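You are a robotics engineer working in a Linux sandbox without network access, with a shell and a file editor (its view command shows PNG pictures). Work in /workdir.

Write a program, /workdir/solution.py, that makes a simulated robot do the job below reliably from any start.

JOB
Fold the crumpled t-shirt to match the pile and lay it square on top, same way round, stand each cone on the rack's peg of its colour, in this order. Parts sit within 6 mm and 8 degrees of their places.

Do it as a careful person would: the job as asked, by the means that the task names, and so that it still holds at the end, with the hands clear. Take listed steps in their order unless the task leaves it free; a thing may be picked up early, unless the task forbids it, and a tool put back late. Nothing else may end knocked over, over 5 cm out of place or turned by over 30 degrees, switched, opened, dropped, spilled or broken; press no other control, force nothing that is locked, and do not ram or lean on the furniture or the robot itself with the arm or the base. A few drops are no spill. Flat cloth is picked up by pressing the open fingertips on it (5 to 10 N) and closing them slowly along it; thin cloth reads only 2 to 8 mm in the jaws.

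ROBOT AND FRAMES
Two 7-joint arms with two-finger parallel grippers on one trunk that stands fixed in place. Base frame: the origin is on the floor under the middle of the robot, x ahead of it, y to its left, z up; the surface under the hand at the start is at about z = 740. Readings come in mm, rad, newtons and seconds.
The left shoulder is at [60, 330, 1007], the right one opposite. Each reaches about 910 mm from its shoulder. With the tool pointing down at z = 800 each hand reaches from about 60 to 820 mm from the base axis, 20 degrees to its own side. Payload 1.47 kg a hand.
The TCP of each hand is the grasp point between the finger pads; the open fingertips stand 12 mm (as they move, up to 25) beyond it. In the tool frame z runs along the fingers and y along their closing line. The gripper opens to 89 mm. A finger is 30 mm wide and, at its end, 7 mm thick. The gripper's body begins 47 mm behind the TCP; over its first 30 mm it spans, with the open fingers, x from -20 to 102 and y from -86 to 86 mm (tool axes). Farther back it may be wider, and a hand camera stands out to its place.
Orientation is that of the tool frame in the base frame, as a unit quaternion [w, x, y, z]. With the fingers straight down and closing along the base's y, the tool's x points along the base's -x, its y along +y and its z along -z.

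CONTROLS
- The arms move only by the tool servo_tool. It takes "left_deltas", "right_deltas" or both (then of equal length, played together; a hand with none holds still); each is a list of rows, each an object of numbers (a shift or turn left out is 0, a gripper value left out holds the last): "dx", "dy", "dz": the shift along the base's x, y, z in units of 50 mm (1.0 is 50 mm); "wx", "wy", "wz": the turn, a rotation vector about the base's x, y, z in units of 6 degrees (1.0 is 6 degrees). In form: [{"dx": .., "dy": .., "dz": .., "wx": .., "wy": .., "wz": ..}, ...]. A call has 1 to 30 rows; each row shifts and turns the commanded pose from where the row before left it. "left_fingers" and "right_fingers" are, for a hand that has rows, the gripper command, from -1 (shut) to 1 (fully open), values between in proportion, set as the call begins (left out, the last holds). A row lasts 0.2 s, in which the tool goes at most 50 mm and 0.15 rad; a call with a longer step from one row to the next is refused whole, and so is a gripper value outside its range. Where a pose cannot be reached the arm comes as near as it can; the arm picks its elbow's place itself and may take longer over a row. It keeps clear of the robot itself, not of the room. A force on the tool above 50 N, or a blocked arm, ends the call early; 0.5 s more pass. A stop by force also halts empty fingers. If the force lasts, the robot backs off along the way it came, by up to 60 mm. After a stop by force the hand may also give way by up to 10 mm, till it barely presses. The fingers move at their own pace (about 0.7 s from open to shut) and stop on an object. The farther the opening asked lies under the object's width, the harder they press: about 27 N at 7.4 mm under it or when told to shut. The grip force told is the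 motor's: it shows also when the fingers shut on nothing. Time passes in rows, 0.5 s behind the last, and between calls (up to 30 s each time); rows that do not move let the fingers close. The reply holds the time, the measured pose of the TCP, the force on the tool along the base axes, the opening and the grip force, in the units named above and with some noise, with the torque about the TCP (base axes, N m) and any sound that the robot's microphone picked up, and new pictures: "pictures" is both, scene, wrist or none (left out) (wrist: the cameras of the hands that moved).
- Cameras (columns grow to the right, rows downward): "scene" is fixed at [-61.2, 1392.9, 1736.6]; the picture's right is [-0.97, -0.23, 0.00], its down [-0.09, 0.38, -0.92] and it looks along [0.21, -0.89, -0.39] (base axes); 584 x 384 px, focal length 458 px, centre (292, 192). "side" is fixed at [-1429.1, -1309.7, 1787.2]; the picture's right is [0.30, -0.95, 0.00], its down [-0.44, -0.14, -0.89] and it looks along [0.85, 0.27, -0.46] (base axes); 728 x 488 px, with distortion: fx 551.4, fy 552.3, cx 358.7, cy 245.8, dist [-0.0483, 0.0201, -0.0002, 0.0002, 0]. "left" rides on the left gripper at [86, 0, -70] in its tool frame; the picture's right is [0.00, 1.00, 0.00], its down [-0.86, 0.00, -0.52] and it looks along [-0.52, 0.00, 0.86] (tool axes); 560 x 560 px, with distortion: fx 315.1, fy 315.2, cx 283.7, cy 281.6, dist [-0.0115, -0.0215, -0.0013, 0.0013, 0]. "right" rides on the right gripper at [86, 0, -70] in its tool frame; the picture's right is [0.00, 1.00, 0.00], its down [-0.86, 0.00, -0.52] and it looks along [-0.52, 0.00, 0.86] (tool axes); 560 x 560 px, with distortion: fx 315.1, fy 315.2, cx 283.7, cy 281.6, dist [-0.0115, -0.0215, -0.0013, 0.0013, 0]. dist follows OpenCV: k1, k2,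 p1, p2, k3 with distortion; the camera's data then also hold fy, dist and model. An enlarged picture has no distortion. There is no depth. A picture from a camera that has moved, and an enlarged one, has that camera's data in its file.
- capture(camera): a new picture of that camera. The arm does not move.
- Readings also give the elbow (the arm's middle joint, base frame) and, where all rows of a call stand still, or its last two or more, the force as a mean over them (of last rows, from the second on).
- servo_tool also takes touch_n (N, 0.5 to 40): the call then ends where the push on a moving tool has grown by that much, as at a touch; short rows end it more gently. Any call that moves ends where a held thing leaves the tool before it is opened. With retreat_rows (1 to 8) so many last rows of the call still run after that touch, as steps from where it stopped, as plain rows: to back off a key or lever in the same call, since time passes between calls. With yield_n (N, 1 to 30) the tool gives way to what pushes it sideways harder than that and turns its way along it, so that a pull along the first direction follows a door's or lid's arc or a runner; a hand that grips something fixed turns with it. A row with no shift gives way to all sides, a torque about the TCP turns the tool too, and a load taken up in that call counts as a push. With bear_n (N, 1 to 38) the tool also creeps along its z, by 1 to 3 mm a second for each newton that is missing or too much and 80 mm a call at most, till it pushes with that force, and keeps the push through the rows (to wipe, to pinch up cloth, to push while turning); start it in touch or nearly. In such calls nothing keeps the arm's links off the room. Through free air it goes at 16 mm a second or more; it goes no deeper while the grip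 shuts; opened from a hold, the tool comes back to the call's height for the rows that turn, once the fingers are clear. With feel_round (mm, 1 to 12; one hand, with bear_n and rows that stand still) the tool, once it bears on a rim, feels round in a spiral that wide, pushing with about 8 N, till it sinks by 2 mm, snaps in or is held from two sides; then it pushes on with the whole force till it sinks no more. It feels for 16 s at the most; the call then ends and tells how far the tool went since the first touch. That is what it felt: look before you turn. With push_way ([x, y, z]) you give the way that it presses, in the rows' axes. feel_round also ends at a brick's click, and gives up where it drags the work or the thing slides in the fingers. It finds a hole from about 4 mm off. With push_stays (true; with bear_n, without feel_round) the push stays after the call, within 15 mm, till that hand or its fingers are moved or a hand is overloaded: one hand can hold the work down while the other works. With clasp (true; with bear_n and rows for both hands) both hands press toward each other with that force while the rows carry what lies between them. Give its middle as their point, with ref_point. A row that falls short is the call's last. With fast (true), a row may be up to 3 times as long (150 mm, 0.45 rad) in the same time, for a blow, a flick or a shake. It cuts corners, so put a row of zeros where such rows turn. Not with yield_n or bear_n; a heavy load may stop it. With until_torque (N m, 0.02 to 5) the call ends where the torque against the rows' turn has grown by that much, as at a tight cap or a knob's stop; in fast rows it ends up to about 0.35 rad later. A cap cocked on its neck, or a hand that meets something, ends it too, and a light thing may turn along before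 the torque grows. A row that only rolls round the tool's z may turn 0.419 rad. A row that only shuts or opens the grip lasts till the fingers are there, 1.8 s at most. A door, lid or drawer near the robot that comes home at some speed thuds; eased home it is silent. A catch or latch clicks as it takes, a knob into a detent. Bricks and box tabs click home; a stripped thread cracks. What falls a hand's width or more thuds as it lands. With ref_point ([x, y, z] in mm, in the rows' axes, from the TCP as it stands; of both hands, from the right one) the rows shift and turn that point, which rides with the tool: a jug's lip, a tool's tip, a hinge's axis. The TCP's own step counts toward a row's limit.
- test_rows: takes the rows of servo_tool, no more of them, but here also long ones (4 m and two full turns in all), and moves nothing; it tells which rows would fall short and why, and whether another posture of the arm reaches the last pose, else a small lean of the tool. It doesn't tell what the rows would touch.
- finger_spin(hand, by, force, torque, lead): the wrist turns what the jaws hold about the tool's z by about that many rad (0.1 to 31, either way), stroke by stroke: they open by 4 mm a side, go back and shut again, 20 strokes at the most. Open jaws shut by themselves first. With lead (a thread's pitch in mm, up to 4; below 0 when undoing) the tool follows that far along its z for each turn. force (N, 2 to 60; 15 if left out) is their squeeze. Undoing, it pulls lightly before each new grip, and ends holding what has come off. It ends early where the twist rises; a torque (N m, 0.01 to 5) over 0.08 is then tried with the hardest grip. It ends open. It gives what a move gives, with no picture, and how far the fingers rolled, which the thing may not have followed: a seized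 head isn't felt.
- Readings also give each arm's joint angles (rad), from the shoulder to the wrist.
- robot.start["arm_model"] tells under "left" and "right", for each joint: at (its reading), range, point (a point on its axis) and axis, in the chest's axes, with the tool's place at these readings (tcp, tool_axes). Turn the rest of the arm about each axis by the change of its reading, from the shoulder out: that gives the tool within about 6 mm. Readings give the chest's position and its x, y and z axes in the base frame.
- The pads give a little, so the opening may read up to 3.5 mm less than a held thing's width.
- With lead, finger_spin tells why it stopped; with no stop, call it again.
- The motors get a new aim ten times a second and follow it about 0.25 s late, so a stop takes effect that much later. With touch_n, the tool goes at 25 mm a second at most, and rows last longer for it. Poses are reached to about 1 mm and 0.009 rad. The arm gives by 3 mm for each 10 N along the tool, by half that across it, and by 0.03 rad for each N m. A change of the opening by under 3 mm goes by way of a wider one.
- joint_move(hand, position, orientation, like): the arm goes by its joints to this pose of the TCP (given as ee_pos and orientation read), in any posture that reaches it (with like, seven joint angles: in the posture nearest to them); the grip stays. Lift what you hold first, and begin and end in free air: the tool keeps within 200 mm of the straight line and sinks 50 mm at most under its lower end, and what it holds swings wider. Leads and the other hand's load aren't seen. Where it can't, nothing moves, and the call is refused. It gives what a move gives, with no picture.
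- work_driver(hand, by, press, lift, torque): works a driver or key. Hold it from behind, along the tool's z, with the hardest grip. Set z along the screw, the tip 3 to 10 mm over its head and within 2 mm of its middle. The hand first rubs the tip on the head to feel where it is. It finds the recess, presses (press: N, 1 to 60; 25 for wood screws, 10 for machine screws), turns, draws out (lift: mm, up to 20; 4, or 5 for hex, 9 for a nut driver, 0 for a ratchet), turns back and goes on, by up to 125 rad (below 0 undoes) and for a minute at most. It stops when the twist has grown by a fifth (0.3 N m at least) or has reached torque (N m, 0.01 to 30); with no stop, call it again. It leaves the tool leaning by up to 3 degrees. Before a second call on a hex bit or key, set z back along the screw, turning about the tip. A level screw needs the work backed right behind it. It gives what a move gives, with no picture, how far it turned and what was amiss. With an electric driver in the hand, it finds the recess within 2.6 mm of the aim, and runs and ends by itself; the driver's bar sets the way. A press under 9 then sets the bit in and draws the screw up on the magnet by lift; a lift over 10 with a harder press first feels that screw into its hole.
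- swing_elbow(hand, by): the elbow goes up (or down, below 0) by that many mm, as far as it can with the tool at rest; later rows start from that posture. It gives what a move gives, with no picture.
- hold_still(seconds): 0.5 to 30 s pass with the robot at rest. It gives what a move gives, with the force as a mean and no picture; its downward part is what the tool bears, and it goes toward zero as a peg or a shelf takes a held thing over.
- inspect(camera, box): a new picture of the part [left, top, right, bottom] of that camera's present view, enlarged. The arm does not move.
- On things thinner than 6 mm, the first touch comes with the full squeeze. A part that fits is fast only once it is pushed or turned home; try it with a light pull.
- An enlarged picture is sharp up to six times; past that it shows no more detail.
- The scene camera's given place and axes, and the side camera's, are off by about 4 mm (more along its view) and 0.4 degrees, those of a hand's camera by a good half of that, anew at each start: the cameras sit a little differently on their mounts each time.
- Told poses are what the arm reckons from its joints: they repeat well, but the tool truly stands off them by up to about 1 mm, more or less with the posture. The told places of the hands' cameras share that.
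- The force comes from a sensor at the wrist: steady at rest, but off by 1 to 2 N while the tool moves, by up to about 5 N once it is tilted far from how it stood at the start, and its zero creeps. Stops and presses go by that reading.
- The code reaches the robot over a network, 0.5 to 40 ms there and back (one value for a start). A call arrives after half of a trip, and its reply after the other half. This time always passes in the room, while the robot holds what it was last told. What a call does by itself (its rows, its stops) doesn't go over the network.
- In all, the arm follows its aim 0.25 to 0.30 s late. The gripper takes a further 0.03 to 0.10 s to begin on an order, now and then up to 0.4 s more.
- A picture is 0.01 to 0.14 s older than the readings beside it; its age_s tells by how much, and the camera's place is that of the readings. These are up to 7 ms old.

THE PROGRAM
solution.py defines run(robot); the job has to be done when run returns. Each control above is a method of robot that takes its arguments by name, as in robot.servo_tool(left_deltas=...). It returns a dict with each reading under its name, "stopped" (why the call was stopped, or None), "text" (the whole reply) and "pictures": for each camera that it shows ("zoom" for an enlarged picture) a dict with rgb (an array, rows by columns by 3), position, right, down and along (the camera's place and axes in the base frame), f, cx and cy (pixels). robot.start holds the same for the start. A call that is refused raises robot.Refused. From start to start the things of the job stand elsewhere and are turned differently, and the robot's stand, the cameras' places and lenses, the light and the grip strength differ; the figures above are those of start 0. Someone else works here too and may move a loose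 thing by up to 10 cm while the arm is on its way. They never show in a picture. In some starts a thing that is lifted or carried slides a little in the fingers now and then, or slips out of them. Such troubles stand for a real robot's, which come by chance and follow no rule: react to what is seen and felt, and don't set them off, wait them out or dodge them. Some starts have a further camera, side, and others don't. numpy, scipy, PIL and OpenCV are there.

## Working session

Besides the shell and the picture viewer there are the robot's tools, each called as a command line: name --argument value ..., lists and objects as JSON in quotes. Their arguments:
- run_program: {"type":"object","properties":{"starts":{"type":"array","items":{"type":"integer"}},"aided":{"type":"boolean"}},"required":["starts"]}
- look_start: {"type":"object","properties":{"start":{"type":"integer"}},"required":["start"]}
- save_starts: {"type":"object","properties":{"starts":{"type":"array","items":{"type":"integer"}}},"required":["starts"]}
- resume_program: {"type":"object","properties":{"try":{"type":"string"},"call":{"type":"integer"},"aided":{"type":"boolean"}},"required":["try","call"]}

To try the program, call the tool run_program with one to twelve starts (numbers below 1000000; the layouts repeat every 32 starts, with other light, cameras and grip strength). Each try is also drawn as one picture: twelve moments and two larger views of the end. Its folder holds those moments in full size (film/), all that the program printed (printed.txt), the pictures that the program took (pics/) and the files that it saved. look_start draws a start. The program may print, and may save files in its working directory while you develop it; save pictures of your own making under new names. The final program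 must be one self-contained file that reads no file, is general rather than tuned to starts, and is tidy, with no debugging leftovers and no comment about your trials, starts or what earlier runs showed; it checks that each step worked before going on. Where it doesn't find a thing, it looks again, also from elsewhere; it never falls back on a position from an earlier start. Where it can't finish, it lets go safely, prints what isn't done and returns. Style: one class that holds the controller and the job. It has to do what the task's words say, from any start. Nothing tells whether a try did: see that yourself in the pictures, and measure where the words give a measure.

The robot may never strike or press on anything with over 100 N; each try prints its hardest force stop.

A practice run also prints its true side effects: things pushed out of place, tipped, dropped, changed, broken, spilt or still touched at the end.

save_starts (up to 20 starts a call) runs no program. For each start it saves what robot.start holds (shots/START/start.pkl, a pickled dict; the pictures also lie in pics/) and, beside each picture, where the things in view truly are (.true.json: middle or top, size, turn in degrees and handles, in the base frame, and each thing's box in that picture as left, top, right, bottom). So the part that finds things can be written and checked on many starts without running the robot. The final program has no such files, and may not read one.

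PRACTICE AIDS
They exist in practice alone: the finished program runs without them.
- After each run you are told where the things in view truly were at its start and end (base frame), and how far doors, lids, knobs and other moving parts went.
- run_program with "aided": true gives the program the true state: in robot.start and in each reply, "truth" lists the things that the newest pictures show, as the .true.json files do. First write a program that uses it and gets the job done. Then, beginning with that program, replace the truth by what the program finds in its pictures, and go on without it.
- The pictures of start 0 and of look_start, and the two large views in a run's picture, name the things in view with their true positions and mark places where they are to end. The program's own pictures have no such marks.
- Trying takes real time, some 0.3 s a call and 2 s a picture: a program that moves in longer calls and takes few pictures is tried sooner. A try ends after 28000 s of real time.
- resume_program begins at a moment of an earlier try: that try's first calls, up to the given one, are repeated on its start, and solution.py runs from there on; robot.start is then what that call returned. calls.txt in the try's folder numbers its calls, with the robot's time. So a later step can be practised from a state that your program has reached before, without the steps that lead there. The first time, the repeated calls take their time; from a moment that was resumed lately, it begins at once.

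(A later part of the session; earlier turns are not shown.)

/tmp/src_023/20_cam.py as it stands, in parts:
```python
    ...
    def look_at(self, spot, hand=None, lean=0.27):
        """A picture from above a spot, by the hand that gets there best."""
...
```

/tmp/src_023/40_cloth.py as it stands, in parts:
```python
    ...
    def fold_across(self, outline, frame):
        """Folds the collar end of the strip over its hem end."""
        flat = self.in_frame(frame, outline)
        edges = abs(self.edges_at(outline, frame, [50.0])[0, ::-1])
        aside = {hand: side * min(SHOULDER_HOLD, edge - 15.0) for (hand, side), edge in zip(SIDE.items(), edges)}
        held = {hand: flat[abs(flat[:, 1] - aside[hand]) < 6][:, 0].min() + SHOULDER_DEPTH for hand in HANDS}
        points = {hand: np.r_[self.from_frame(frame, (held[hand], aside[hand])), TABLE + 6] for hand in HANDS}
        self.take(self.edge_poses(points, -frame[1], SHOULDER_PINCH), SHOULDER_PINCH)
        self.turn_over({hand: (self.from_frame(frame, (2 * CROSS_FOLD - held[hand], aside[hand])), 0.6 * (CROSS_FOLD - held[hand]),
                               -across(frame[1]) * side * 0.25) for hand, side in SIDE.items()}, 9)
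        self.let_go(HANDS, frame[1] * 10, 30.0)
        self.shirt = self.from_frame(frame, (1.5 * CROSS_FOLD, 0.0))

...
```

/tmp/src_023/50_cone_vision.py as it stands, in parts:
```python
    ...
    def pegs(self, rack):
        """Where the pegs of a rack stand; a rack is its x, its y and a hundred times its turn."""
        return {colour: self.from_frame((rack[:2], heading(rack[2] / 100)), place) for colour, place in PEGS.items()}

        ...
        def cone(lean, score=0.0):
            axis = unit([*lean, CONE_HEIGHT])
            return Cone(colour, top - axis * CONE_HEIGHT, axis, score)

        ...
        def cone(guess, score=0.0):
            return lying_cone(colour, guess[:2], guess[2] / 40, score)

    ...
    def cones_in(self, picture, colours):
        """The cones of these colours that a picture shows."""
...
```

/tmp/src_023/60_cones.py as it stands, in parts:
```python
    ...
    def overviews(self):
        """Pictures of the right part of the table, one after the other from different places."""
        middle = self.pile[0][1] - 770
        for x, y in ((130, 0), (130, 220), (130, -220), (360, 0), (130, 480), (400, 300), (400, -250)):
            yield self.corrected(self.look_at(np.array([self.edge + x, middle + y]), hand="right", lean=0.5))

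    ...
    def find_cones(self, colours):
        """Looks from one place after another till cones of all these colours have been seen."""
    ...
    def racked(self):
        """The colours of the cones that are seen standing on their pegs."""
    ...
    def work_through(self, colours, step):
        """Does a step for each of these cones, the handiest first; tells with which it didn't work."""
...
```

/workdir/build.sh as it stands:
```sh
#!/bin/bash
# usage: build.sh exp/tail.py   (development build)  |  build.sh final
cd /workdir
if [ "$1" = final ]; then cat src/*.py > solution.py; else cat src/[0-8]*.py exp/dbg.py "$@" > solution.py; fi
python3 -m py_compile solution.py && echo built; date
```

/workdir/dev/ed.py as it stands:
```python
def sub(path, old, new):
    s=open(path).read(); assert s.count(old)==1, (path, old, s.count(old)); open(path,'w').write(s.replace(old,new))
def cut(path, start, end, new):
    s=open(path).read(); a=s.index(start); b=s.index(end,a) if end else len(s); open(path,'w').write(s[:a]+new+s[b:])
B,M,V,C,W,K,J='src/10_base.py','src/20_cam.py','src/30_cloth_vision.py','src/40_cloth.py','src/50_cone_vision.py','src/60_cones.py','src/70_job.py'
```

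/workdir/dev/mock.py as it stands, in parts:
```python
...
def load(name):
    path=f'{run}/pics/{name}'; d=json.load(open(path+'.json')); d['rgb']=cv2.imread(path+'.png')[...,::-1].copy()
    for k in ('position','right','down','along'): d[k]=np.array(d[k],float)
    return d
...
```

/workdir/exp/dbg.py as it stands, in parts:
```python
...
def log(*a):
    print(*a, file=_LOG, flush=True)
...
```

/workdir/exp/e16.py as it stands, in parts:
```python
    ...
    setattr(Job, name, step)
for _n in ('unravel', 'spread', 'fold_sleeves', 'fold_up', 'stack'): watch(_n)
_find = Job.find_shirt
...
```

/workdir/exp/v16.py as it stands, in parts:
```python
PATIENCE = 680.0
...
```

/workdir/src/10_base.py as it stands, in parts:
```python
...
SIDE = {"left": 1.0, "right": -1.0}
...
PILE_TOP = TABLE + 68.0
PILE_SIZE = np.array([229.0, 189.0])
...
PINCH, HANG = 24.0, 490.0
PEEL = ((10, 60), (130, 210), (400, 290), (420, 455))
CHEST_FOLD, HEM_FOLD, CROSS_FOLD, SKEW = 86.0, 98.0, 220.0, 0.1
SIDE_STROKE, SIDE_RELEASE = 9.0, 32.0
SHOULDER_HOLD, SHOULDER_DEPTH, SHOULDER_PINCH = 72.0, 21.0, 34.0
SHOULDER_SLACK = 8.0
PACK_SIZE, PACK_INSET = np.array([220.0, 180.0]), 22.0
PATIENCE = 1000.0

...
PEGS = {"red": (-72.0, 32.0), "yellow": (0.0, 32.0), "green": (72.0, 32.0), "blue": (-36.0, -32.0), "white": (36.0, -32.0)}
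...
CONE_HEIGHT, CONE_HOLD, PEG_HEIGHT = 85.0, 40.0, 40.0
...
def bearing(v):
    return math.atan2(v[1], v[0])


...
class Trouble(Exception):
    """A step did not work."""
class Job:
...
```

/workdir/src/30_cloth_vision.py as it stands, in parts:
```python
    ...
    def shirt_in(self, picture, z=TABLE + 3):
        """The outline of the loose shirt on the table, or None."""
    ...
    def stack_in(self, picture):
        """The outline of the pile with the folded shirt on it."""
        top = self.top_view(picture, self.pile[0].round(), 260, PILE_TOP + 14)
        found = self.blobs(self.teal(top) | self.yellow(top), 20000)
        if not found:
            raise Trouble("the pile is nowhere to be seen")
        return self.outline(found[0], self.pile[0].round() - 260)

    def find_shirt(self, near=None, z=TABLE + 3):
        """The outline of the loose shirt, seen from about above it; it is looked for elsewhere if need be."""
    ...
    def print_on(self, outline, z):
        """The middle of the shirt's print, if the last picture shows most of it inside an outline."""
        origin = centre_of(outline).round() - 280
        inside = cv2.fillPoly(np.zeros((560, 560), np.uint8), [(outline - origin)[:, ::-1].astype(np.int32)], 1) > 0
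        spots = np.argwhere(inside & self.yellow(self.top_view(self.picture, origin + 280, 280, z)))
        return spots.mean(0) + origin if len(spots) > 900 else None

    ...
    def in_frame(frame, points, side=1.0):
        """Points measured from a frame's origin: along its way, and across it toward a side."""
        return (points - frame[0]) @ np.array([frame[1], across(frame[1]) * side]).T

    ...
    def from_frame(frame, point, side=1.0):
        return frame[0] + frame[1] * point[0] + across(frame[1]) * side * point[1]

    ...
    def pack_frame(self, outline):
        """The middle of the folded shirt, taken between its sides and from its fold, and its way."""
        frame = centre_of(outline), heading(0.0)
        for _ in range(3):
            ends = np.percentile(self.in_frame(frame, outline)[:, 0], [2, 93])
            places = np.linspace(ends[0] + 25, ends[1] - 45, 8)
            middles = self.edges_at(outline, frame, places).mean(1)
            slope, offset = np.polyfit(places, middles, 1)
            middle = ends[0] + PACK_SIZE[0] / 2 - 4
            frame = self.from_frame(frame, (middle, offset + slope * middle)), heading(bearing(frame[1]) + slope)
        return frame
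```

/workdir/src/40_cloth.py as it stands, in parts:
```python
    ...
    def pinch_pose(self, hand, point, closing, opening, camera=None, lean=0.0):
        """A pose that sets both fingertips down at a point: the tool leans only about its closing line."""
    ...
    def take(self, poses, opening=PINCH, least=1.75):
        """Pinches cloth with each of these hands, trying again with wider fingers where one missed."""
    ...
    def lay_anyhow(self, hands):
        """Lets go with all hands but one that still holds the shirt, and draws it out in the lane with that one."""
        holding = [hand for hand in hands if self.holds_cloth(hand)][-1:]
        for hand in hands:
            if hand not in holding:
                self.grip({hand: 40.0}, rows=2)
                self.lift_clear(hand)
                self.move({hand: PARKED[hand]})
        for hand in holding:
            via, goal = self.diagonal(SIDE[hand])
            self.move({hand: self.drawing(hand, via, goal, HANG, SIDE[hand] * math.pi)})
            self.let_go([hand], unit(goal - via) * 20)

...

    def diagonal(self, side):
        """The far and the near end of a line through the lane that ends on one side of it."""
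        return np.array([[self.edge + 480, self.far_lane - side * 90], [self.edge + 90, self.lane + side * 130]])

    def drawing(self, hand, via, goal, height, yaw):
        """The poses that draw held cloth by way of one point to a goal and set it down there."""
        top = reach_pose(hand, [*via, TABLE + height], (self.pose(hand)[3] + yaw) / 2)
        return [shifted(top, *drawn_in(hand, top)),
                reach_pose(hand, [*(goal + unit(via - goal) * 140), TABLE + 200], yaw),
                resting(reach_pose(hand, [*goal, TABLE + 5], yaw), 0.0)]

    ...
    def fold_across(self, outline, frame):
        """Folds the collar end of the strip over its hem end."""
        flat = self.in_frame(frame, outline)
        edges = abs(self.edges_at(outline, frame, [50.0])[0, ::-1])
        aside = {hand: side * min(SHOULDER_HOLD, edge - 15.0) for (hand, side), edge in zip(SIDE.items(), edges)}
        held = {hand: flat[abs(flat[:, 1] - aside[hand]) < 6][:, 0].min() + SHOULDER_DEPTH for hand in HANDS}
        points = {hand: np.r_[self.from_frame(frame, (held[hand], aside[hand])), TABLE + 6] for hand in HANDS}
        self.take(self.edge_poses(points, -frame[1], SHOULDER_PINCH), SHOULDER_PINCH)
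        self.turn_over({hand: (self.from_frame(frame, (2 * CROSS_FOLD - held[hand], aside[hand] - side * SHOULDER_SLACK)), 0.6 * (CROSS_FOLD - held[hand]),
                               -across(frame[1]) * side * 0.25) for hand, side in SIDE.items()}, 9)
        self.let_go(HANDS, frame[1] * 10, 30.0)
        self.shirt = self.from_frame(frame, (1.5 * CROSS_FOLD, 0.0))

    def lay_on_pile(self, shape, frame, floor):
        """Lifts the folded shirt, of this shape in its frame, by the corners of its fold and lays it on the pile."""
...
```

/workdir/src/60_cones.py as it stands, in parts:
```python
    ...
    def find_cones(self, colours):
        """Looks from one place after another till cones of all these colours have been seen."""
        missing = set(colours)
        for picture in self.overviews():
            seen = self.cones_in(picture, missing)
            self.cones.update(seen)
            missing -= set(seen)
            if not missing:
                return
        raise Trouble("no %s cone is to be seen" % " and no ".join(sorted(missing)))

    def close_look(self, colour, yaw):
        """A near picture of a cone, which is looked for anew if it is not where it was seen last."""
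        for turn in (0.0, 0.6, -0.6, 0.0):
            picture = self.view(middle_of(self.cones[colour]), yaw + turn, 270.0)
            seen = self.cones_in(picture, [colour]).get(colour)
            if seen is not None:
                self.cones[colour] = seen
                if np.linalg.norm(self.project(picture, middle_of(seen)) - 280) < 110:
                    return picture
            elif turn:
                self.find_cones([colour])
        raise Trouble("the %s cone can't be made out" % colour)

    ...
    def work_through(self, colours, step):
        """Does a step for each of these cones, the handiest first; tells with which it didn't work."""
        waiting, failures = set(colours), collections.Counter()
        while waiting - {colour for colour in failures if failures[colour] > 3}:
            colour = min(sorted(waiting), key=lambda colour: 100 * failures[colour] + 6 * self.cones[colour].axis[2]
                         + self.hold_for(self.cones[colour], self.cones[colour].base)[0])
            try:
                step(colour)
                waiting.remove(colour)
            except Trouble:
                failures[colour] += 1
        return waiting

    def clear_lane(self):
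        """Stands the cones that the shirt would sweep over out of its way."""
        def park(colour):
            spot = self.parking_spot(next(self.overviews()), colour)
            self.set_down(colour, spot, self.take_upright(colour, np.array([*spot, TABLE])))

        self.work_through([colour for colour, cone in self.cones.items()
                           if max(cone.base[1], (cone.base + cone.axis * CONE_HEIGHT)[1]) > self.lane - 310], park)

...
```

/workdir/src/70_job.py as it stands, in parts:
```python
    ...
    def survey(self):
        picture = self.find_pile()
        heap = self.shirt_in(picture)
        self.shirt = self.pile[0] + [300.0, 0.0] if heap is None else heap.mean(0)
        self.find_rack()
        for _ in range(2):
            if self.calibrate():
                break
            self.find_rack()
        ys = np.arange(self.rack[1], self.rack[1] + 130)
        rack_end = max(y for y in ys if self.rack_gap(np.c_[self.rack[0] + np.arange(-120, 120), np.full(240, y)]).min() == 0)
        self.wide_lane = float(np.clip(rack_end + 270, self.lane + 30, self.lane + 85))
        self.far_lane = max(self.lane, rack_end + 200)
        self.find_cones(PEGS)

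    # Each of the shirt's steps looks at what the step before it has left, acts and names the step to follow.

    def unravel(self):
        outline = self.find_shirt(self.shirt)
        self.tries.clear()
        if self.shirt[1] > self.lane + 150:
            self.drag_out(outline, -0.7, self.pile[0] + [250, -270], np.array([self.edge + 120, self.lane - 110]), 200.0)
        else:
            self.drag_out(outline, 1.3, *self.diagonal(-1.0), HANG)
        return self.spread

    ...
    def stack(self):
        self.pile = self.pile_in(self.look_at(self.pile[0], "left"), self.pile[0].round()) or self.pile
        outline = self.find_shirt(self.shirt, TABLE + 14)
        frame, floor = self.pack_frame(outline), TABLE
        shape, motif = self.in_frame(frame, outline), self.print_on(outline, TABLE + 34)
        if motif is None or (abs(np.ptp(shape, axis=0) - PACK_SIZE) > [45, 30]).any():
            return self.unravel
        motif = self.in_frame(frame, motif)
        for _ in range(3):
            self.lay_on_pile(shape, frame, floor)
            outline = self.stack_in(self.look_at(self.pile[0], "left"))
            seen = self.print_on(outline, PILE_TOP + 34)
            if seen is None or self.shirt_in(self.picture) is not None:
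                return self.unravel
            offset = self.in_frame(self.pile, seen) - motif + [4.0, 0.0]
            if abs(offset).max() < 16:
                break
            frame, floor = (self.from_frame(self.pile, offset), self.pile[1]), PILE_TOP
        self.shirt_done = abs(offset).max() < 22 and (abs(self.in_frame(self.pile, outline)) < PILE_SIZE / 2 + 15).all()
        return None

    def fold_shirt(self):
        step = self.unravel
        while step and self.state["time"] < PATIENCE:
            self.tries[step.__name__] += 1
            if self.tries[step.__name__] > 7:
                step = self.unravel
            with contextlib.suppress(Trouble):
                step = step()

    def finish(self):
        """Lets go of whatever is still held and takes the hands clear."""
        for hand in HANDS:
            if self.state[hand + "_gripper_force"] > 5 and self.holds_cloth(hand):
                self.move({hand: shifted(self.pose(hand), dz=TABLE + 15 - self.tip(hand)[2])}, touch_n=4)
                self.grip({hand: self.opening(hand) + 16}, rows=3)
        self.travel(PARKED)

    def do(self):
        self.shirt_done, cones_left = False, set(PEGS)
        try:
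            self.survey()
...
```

```bash
cd /workdir; cp -r src /tmp/src_024
python3 - <<'PY'
exec(open('dev/ed.py').read())
sub(B,"""CHEST_FOLD, HEM_FOLD, CROSS_FOLD, SKEW = 86.0, 98.0, 220.0, 0.1""","""CHEST_FOLD, HEM_FOLD, CROSS_FOLD, SKEW = 85.0, 98.0, 220.0, 0.1""")
sub(B,"""SHOULDER_HOLD, SHOULDER_DEPTH, SHOULDER_PINCH = 72.0, 21.0, 34.0
SHOULDER_SLACK = 8.0
""","""SHOULDER_HOLD, SHOULDER_DEPTH, SHOULDER_PINCH = 66.0, 19.0, 30.0
NECK_HOLD = 52.0
""")
sub(B,"PATIENCE = 1000.0","PATIENCE, ONE_FOLDING = 1300.0, 500.0")
sub(C,"aside[hand] - side * SHOULDER_SLACK)), 0.6","aside[hand])), 0.6")
sub(C,"""            via, goal = self.diagonal(SIDE[hand])
""","""            via, goal = self.diagonal
""")
cut(C,"    def diagonal(self, side):","    def drawing(","")
s=open(C).read().rstrip('\n')+'''

    def take_off_pile(self, outline):
        """Lifts the folded shirt off the pile by its neck, which unfolds it, and draws it out in the lane."""
        flat = self.in_frame(self.pile, outline)
        end = min(flat[abs(flat[:, 1] - NECK_HOLD) < 6][:, 0].max(), PACK_SIZE[0] / 2 - 8)
        point = np.r_[self.from_frame(self.pile, (end - 22, NECK_HOLD)), PILE_TOP + 30]
        self.take({"left": self.pinch_pose("left", point, bearing(self.pile[1]), PINCH)})
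        self.lay_anyhow(["left"])
'''
open(C,'w').write(s)
sub(J,"""        self.find_cones(PEGS)

""","""        self.diagonal = np.array([[self.edge + 400, self.far_lane + 150], [self.edge + 85, self.lane - 150]])

""")
sub(J,"*self.diagonal(-1.0), HANG)","*self.diagonal, HANG)")
cut(J,"        motif = self.in_frame(frame, motif)\n","    def finish(",'''        motif = self.in_frame(frame, motif)
        for _ in range(3):
            self.lay_on_pile(shape, frame, floor)
            outline = self.stack_in(self.look_at(self.pile[0], "left"))
            if self.shirt_in(self.picture) is not None:
                return self.unravel
            seen = self.print_on(outline, PILE_TOP + 34)
            if seen is None:
                return self.unstack
            offset = self.in_frame(self.pile, seen) - motif + [4.0, 0.0]
            if abs(offset).max() < 16:
                break
            frame, floor = (self.from_frame(self.pile, offset), self.pile[1]), PILE_TOP
        flat = self.in_frame(self.pile, outline)
        self.shirt_done = abs(offset).max() < 22 and (abs(flat) < PILE_SIZE / 2 + 18).all() and np.ptp(flat[:, 1]) < PILE_SIZE[1] + 25
        return None if self.shirt_done or self.state["time"] > PATIENCE - ONE_FOLDING else self.unstack

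    def unstack(self):
        self.take_off_pile(self.stack_in(self.look_at(self.pile[0], "left")))
        self.tries.clear()
        return self.spread

    def fold_shirt(self):
        step = self.unravel
        while step and self.state["time"] < PATIENCE:
            self.tries[step.__name__] += 1
            if self.tries[step.__name__] > 7:
                step = self.unravel
            try:
                step = step()
            except Trouble as trouble:
                print("Trying again:", trouble)

''')
sub(K,'''        """Looks from one place after another till cones of all these colours have been seen."""
        missing = set(colours)
        for picture in self.overviews():
            seen = self.cones_in(picture, missing)
            self.cones.update(seen)
            missing -= set(seen)
            if not missing:
                return
        raise Trouble("no %s cone is to be seen" % " and no ".join(sorted(missing)))
''','''        """Looks from one place after another for the cones of these colours; tells which it has not seen."""
        missing = set(colours)
        for picture in self.overviews():
            seen = self.cones_in(picture, missing)
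            self.cones.update(seen)
            missing -= set(seen)
            if not missing:
                break
        return missing
''')
sub(K,"""            elif turn:
                self.find_cones([colour])
""","""            elif turn and self.find_cones([colour]):
                break
""")
sub(K,"""            except Trouble:
                failures[colour] += 1
""","""            except Trouble as trouble:
                print("Trying again:", trouble)
                failures[colour] += 1
""")
cut(K,"        self.work_through([colour for colour, cone in self.cones.items()",None,'''        for _ in range(3):
            self.find_cones(PEGS)
            in_the_way = [colour for colour, cone in self.cones.items()
                          if max(cone.base[1], (cone.base + cone.axis * CONE_HEIGHT)[1]) > self.lane - 310]
            if not in_the_way or self.work_through(in_the_way, park):
                break

    def rack_cones(self):
        """Stands every cone on its peg and tells the colours of those that are not there in the end."""
        waiting = set(PEGS)
        for _ in range(3):
            unseen = waiting - set(self.cones)
            unseen = unseen and self.find_cones(unseen)
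            hopeless = unseen | self.work_through(waiting - unseen, self.stand_on_peg)
            waiting = set(PEGS) - self.racked()
            if waiting <= hopeless:
                break
        return waiting
''')
PY
grep -n "contextlib" src/*.py; python3 - <<'PY'
import json; p=json.load(open('/tmp/piles.json')); print(p)
PY
cat dev/mock.py | head -70; cat /tmp/pre.py
```

```text
src/10_base.py:2:import contextlib
src/70_job.py:64:        with contextlib.suppress(Trouble):
{'0': [410.0, 373.0], '1': [360.0, 468.0], '2': [428.0, 299.0], '3': [473.0, 330.0], '4': [421.0, 113.0], '5': [481.0, 430.0], '6': [469.0, 159.0], '7': [392.0, 326.0], '8': [457.0, 350.0], '9': [369.0, 164.0], '10': [387.0, 447.0], '11': [350.0, 471.0], '12': [430.0, 485.0], '13': [417.0, 111.0], '14': [420.0, 408.0], '15': [469.0, 139.0], '16': [464.0, 365.0], '17': [453.0, 357.0], '18': [469.0, 447.0], '19': [368.0, 324.0], '20': [456.0, 241.0], '21': [421.0, 486.0], '22': [417.0, 324.0], '23': [464.0, 323.0], '24': [494.0, 258.0], '25': [412.0, 290.0], '26': [452.0, 369.0], '29': [515.0, 191.0], '30': [378.0, 578.0], '31': [403.0, 436.0]}
"""kinematic mock: python3 dev/mock.py RUN n1 n2 ... (captures of the hands return these recorded pictures in turn)"""
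import sys,os,pickle,json,glob,math,numpy as np,cv2
from scipy.spatial.transform import Rotation as Rot
run=os.path.abspath(sys.argv[1]); seq=sys.argv[2:]
def load(name):
    path=f'{run}/pics/{name}'; d=json.load(open(path+'.json')); d['rgb']=cv2.imread(path+'.png')[...,::-1].copy()
    for k in ('position','right','down','along'): d[k]=np.array(d[k],float)
    return d
class Robot:
    class Refused(Exception): pass
    def __init__(s):
        n=int(run.split('start')[-1])%32
        s.start=pickle.load(open(f'/workdir/shots/{n}/start.pkl','rb'))
        s.start['truth']=sum([json.load(open(f))['things'] for f in glob.glob(f'/workdir/shots/{n}/pics/*.true.json')],[])
        s.st={k:v for k,v in s.start.items()}; s.yaw={h:sd*(s.st[h+'_joint angles'][6]+math.pi)+math.atan2(s.st[h+'_ee_pos'][1]-sd*330,s.st[h+'_ee_pos'][0]-60) for h,sd in(('left',1),('right',-1))}; s.yaw={h:round(v/2/math.pi)*2*math.pi for h,v in s.yaw.items()}; s.t=0
    def reply(s,pics={}):
        r=dict(s.st); r.update(stopped=None,text='',pictures=pics,time=s.t); return r
    def servo_tool(s,pictures='none',fast=False,**a):
        for h,side in (('left',1),('right',-1)):
            rows=a.get(h+'_deltas')
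            if not rows: continue
            assert len(rows)<=30
            p=np.array(s.st[h+'_ee_pos'],float); w,x,y,z=s.st[h+'_orientation']; R=Rot.from_quat([x,y,z,w])
            for r in rows:
                d=np.array([r.get(k,0) for k in('dx','dy','dz')])*50; v=np.radians(np.array([r.get(k,0) for k in('wx','wy','wz')])*6)
                assert np.linalg.norm(d)<=50.01*(3 if fast else 1) and np.linalg.norm(v)<=0.1501*(3 if fast else 1),r
                p+=d; R=Rot.from_rotvec(v)*R; s.yaw[h]+=v[2]
            s.t+=0.2*len(rows)
            x,y,z,w=R.as_quat(); s.st[h+'_ee_pos']=p.tolist(); s.st[h+'_orientation']=[w,x,y,z]
            az=math.atan2(p[1]-side*330,p[0]-60); s.st[h+'_joint angles']=[0,0,0,0,0,0,side*(s.yaw[h]-az)-math.pi]
            if abs(s.st[h+'_joint angles'][6])>3.1: print('YAW LIMIT',h,p,s.yaw[h])
            if h+'_fingers' in a: s.st[h+'_gripper_width']=max(2.5,(a[h+'_fingers']+1)*44.5)
        pics={}
        if pictures=='wrist': pics={h:load('001_'+h) for h in('left','right')}
        return s.reply(pics)
    def capture(s,camera):
        if camera in('scene','side'): return s.reply({camera:load('000_scene')})
        n=seq.pop(0) if len(seq)>1 else seq[0]
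        return s.reply({camera:load(n+'_left' if os.path.exists(f'{run}/pics/{n}_left.json') else n+'_right')})
    def joint_move(s,hand,position,orientation,like=None):
        s.st[hand+'_ee_pos']=position; s.st[hand+'_orientation']=orientation; return s.reply()
    def __getattr__(s,n): return lambda **a: s.reply()
os.makedirs('/tmp/mock',exist_ok=True); os.chdir('/tmp/mock')
g={}; exec(compile(open('/workdir/solution.py').read(),'/workdir/solution.py','exec'),g)
if os.environ.get('PRE'): exec(os.environ['PRE'],g)
g['run'](Robot())
def sv(self):
    self.pile=(np.array([457.,350]),np.array([1.,0])); self.edge=300.; self.lane=2.; self.wide_lane=30.; self.far_lane=2.; self.shirt=np.array([753.,407])
Job.survey=sv; Job.clear_lane=lambda s:None; Job.rack_cones=lambda s:set()
```

```bash
cd /workdir; sed -i "s/for _n in ('unravel', 'spread', 'fold_sleeves', 'fold_up', 'stack')/for _n in ('unravel', 'spread', 'fold_sleeves', 'fold_up', 'stack', 'unstack')/" exp/e16.py
cat > exp/v17.py <<'E'
PATIENCE, ONE_FOLDING = 720.0, 300.0
def variant(j, var):
    return dict(NECK_HOLD=(52.0, 76.0)[var % 2])
class Flat(Exception): pass
_rack = Job.rack_cones
def _rack_dbg(self):
    if self.state['time'] > 690: return set()
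    left = _rack(self)
    log('== cones', left, [(t['name'], t.get('centre')) for t in self.state.get('truth', []) if 'cone' in t['name']], self.pegs(self.rack))
    if self.shirt_done and self.state['time'] < 640:
        def flat(*a): raise Flat()
        self.fold_sleeve = flat
        step, t0 = self.unstack, self.state['time']
        log('== FORCED REDO')
        try:
            while step and self.state['time'] < min(t0 + 260, 790):
                self.tries[step.__name__] += 1
                if self.tries[step.__name__] > 7: step = self.unravel
                try: step = step()
                except Trouble: pass
            self.stage = 'last'; self.find_shirt()
        except Flat: log('== FLAT', self.state['time'] - t0)
        except Trouble: pass
    return left
Job.rack_cones = _rack_dbg
E
./build.sh exp/common.py exp/e16.py exp/v17.py
cat > /tmp/pre2.py <<'E'
def sv(self):
    self.pile=(np.array([457.,350]),np.array([1.,0])); self.edge=300.; self.lane=2.; self.wide_lane=30.; self.far_lane=2.; self.shirt=np.array([753.,407])
    self.diagonal = np.array([[self.edge + 400, self.far_lane + 150], [self.edge + 85, self.lane - 150]]); self.rack=np.array([700,-400,0.])
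Job.survey=sv; Job.clear_lane=lambda s:None; _rack=lambda s:set()
E
PRE="$(cat /tmp/pre2.py)" python3 dev/mock.py runs/022_start72 018 033 052 074 099 123 123 123 140 142 157 159 157 033 052 074 2>&1 | tail; grep -E "^(--|==|shirt)" /tmp/mock/log.txt | cut -c1-140; grep -A12 "step unstack" /tmp/mock/log.txt | cut -c1-150; ls runs/023_start108/pics | grep json | tr '\n' ' '
```

```text
built
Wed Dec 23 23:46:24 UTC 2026
-- step unravel t0 {'unravel': 1}
== s01_unravel {'centre': [753.0, 407.0, 772.0], 'lies_open': 0.21, 'top_z': 851.0}
-- step spread t16 {'spread': 1}
== s02_spread {'centre': [753.0, 407.0, 772.0], 'lies_open': 0.21, 'top_z': 851.0}
-- step spread t48 {'spread': 2}
== s03_spread {'centre': [753.0, 407.0, 772.0], 'lies_open': 0.21, 'top_z': 851.0}
-- step fold_sleeves t85 {'spread': 2, 'fold_sleeves': 1}
== s04_fold_sleeves {'centre': [753.0, 407.0, 772.0], 'lies_open': 0.21, 'top_z': 851.0}
-- step fold_up t104 {'spread': 2, 'fold_sleeves': 1, 'fold_up': 1}
== s05_fold_up {'centre': [753.0, 407.0, 772.0], 'lies_open': 0.21, 'top_z': 851.0}
-- step fold_up t125 {'spread': 2, 'fold_sleeves': 1, 'fold_up': 2}
== s06_fold_up {'centre': [753.0, 407.0, 772.0], 'lies_open': 0.21, 'top_z': 851.0}
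-- step fold_up t137 {'spread': 2, 'fold_sleeves': 1, 'fold_up': 3}
== s07_fold_up {'centre': [753.0, 407.0, 772.0], 'lies_open': 0.21, 'top_z': 851.0}
-- step fold_up t144 {'spread': 2, 'fold_sleeves': 1, 'fold_up': 4}
== s08_fold_up {'centre': [753.0, 407.0, 772.0], 'lies_open': 0.21, 'top_z': 851.0}
-- step stack t169 {'spread': 2, 'fold_sleeves': 1, 'fold_up': 4, 'stack': 1}
== s09_stack {'centre': [753.0, 407.0, 772.0], 'lies_open': 0.21, 'top_z': 851.0}
== s10_pile {'centre': [753.0, 407.0, 772.0], 'lies_open': 0.21, 'top_z': 851.0}
shirt_done True
== z_side {'name': 'teal t-shirt', 'centre': [753.0, 407.0, 772.0], 'corners': [[649.0, 450.0, 744.0], [810.0, 293.0, 748.0], [855.0, 370.0,
== cones set() [('batch thread cone', [465.0, -563.0, 782.0]), ('batch thread cone', [392.0, -324.0, 788.0]), ('batch thread cone', [438.0, 
== FORCED REDO
-- step unstack t208 {'spread': 2, 'fold_sleeves': 1, 'fold_up': 4, 'stack': 1, 'unstack': 1}
== s11_pile {'centre': [753.0, 407.0, 772.0], 'lies_open': 0.21, 'top_z': 851.0}
-- step spread t219 {'spread': 1}
== s12_spread {'centre': [753.0, 407.0, 772.0], 'lies_open': 0.21, 'top_z': 851.0}
-- step spread t251 {'spread': 2}
== s13_spread {'centre': [753.0, 407.0, 772.0], 'lies_open': 0.21, 'top_z': 851.0}
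-- step fold_sleeves t288 {'spread': 2, 'fold_sleeves': 1}
== s14_fold_sleeves {'centre': [753.0, 407.0, 772.0], 'lies_open': 0.21, 'top_z': 851.0}
== FLAT 83.79999999999984
-- step unstack t208 {'spread': 2, 'fold_sleeves': 1, 'fold_up': 4, 'stack': 1, 'unstack': 1}
#136 se1 t208 | L 453,99,901 y90 l0,26 w89.0 F0,0,0 J0.0,0.0,0.0  ['']
#137 se6 t209 | L 389,350,1190 y180 l15,0 w89.0 F0,0,0 J0.0,0.0,0.0  ['']
#138 ca0 t209  ['']
== s11_pile {'centre': [753.0, 407.0, 772.0], 'lies_open': 0.21, 'top_z': 851.0}
onpile [-121.  -88.] [121. 111.]
#139 se5 t210 | L 534,424,994 y269 l-0,-0 w89.0 F0,0,0 J0.0,0.0,0.0  ['']
#140 se4 t211 | L 534,424,863 y269 l-0,-0 w24.0 F0,0,0 J0.0,0.0,0.0  ['']
#141 se2 t211 | L 534,424,863 y269 l-0,-0 w24.0 F0,0,0 J0.0,0.0,0.0  ['']
#142 se1 t211 | L 534,424,863 y269 l-0,-0 w2.5 F0,0,0 J0.0,0.0,0.0  ['']
#143 se3 t212 | L 534,424,877 y269 l-0,-0 w2.5 F0,0,0 J0.0,0.0,0.0  ['']
#144 se27 t217 | L 385,-148,769 y180 l-0,-0 w2.5 F0,0,0 J0.0,0.0,0.0  ['']
#145 se1 t218 | L 385,-148,769 y180 l-0,-0 w16.0 F0,0,0 J0.0,0.0,0.0  ['']
000_left.json 000_right.json 000_scene.json 000_side.json 002_left.json 004_left.json 007_right.json 009_right.json 011_right.json 014_right.json 016_right.json 018_right.json 021_right.json 023_right.json 040_left.json 056_left.json 076_left.json 097_left.json 122_left.json 145_left.json 156_left.json 174_left.json 176_left.json 190_left.json 192_left.json 196_right.json 198_right.json 207_right.json 218_right.json 220_right.json 228_right.json 239_right.json 241_right.json 250_right.json 261_right.json 263_right.json 271_right.json 282_right.json 284_right.json 292_right.json 303_right.json 
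```

```bash
cd /workdir; time PRE="Job.fold_shirt=lambda s:None" python3 dev/mock.py runs/023_start108 002 004 007 009 011 014 016 018 021 023 016 2>&1 | uniq -c | tail -20
```

```text
      1 the green cone can't be made out
      1 Trying again: the green cone can't be made out
      1 the red cone can't be made out
      1 Trying again: the red cone can't be made out
      1 the white cone can't be made out
      1 Trying again: the white cone can't be made out
      1 the yellow cone can't be made out
      1 Trying again: the yellow cone can't be made out
      1 the blue cone can't be made out
      1 Trying again: the blue cone can't be made out
      1 the green cone can't be made out
      1 Trying again: the green cone can't be made out
      1 the red cone can't be made out
      1 Trying again: the red cone can't be made out
      1 the white cone can't be made out
      1 Trying again: the white cone can't be made out
      1 the yellow cone can't be made out
      1 Trying again: the yellow cone can't be made out
      1 Not done: the t-shirt does not lie neatly folded on the pile.
      1 Not done: these cones are not on their pegs: blue, green, red, white, yellow
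real	0m26.986s
user	0m22.242s
sys	0m5.055s
```

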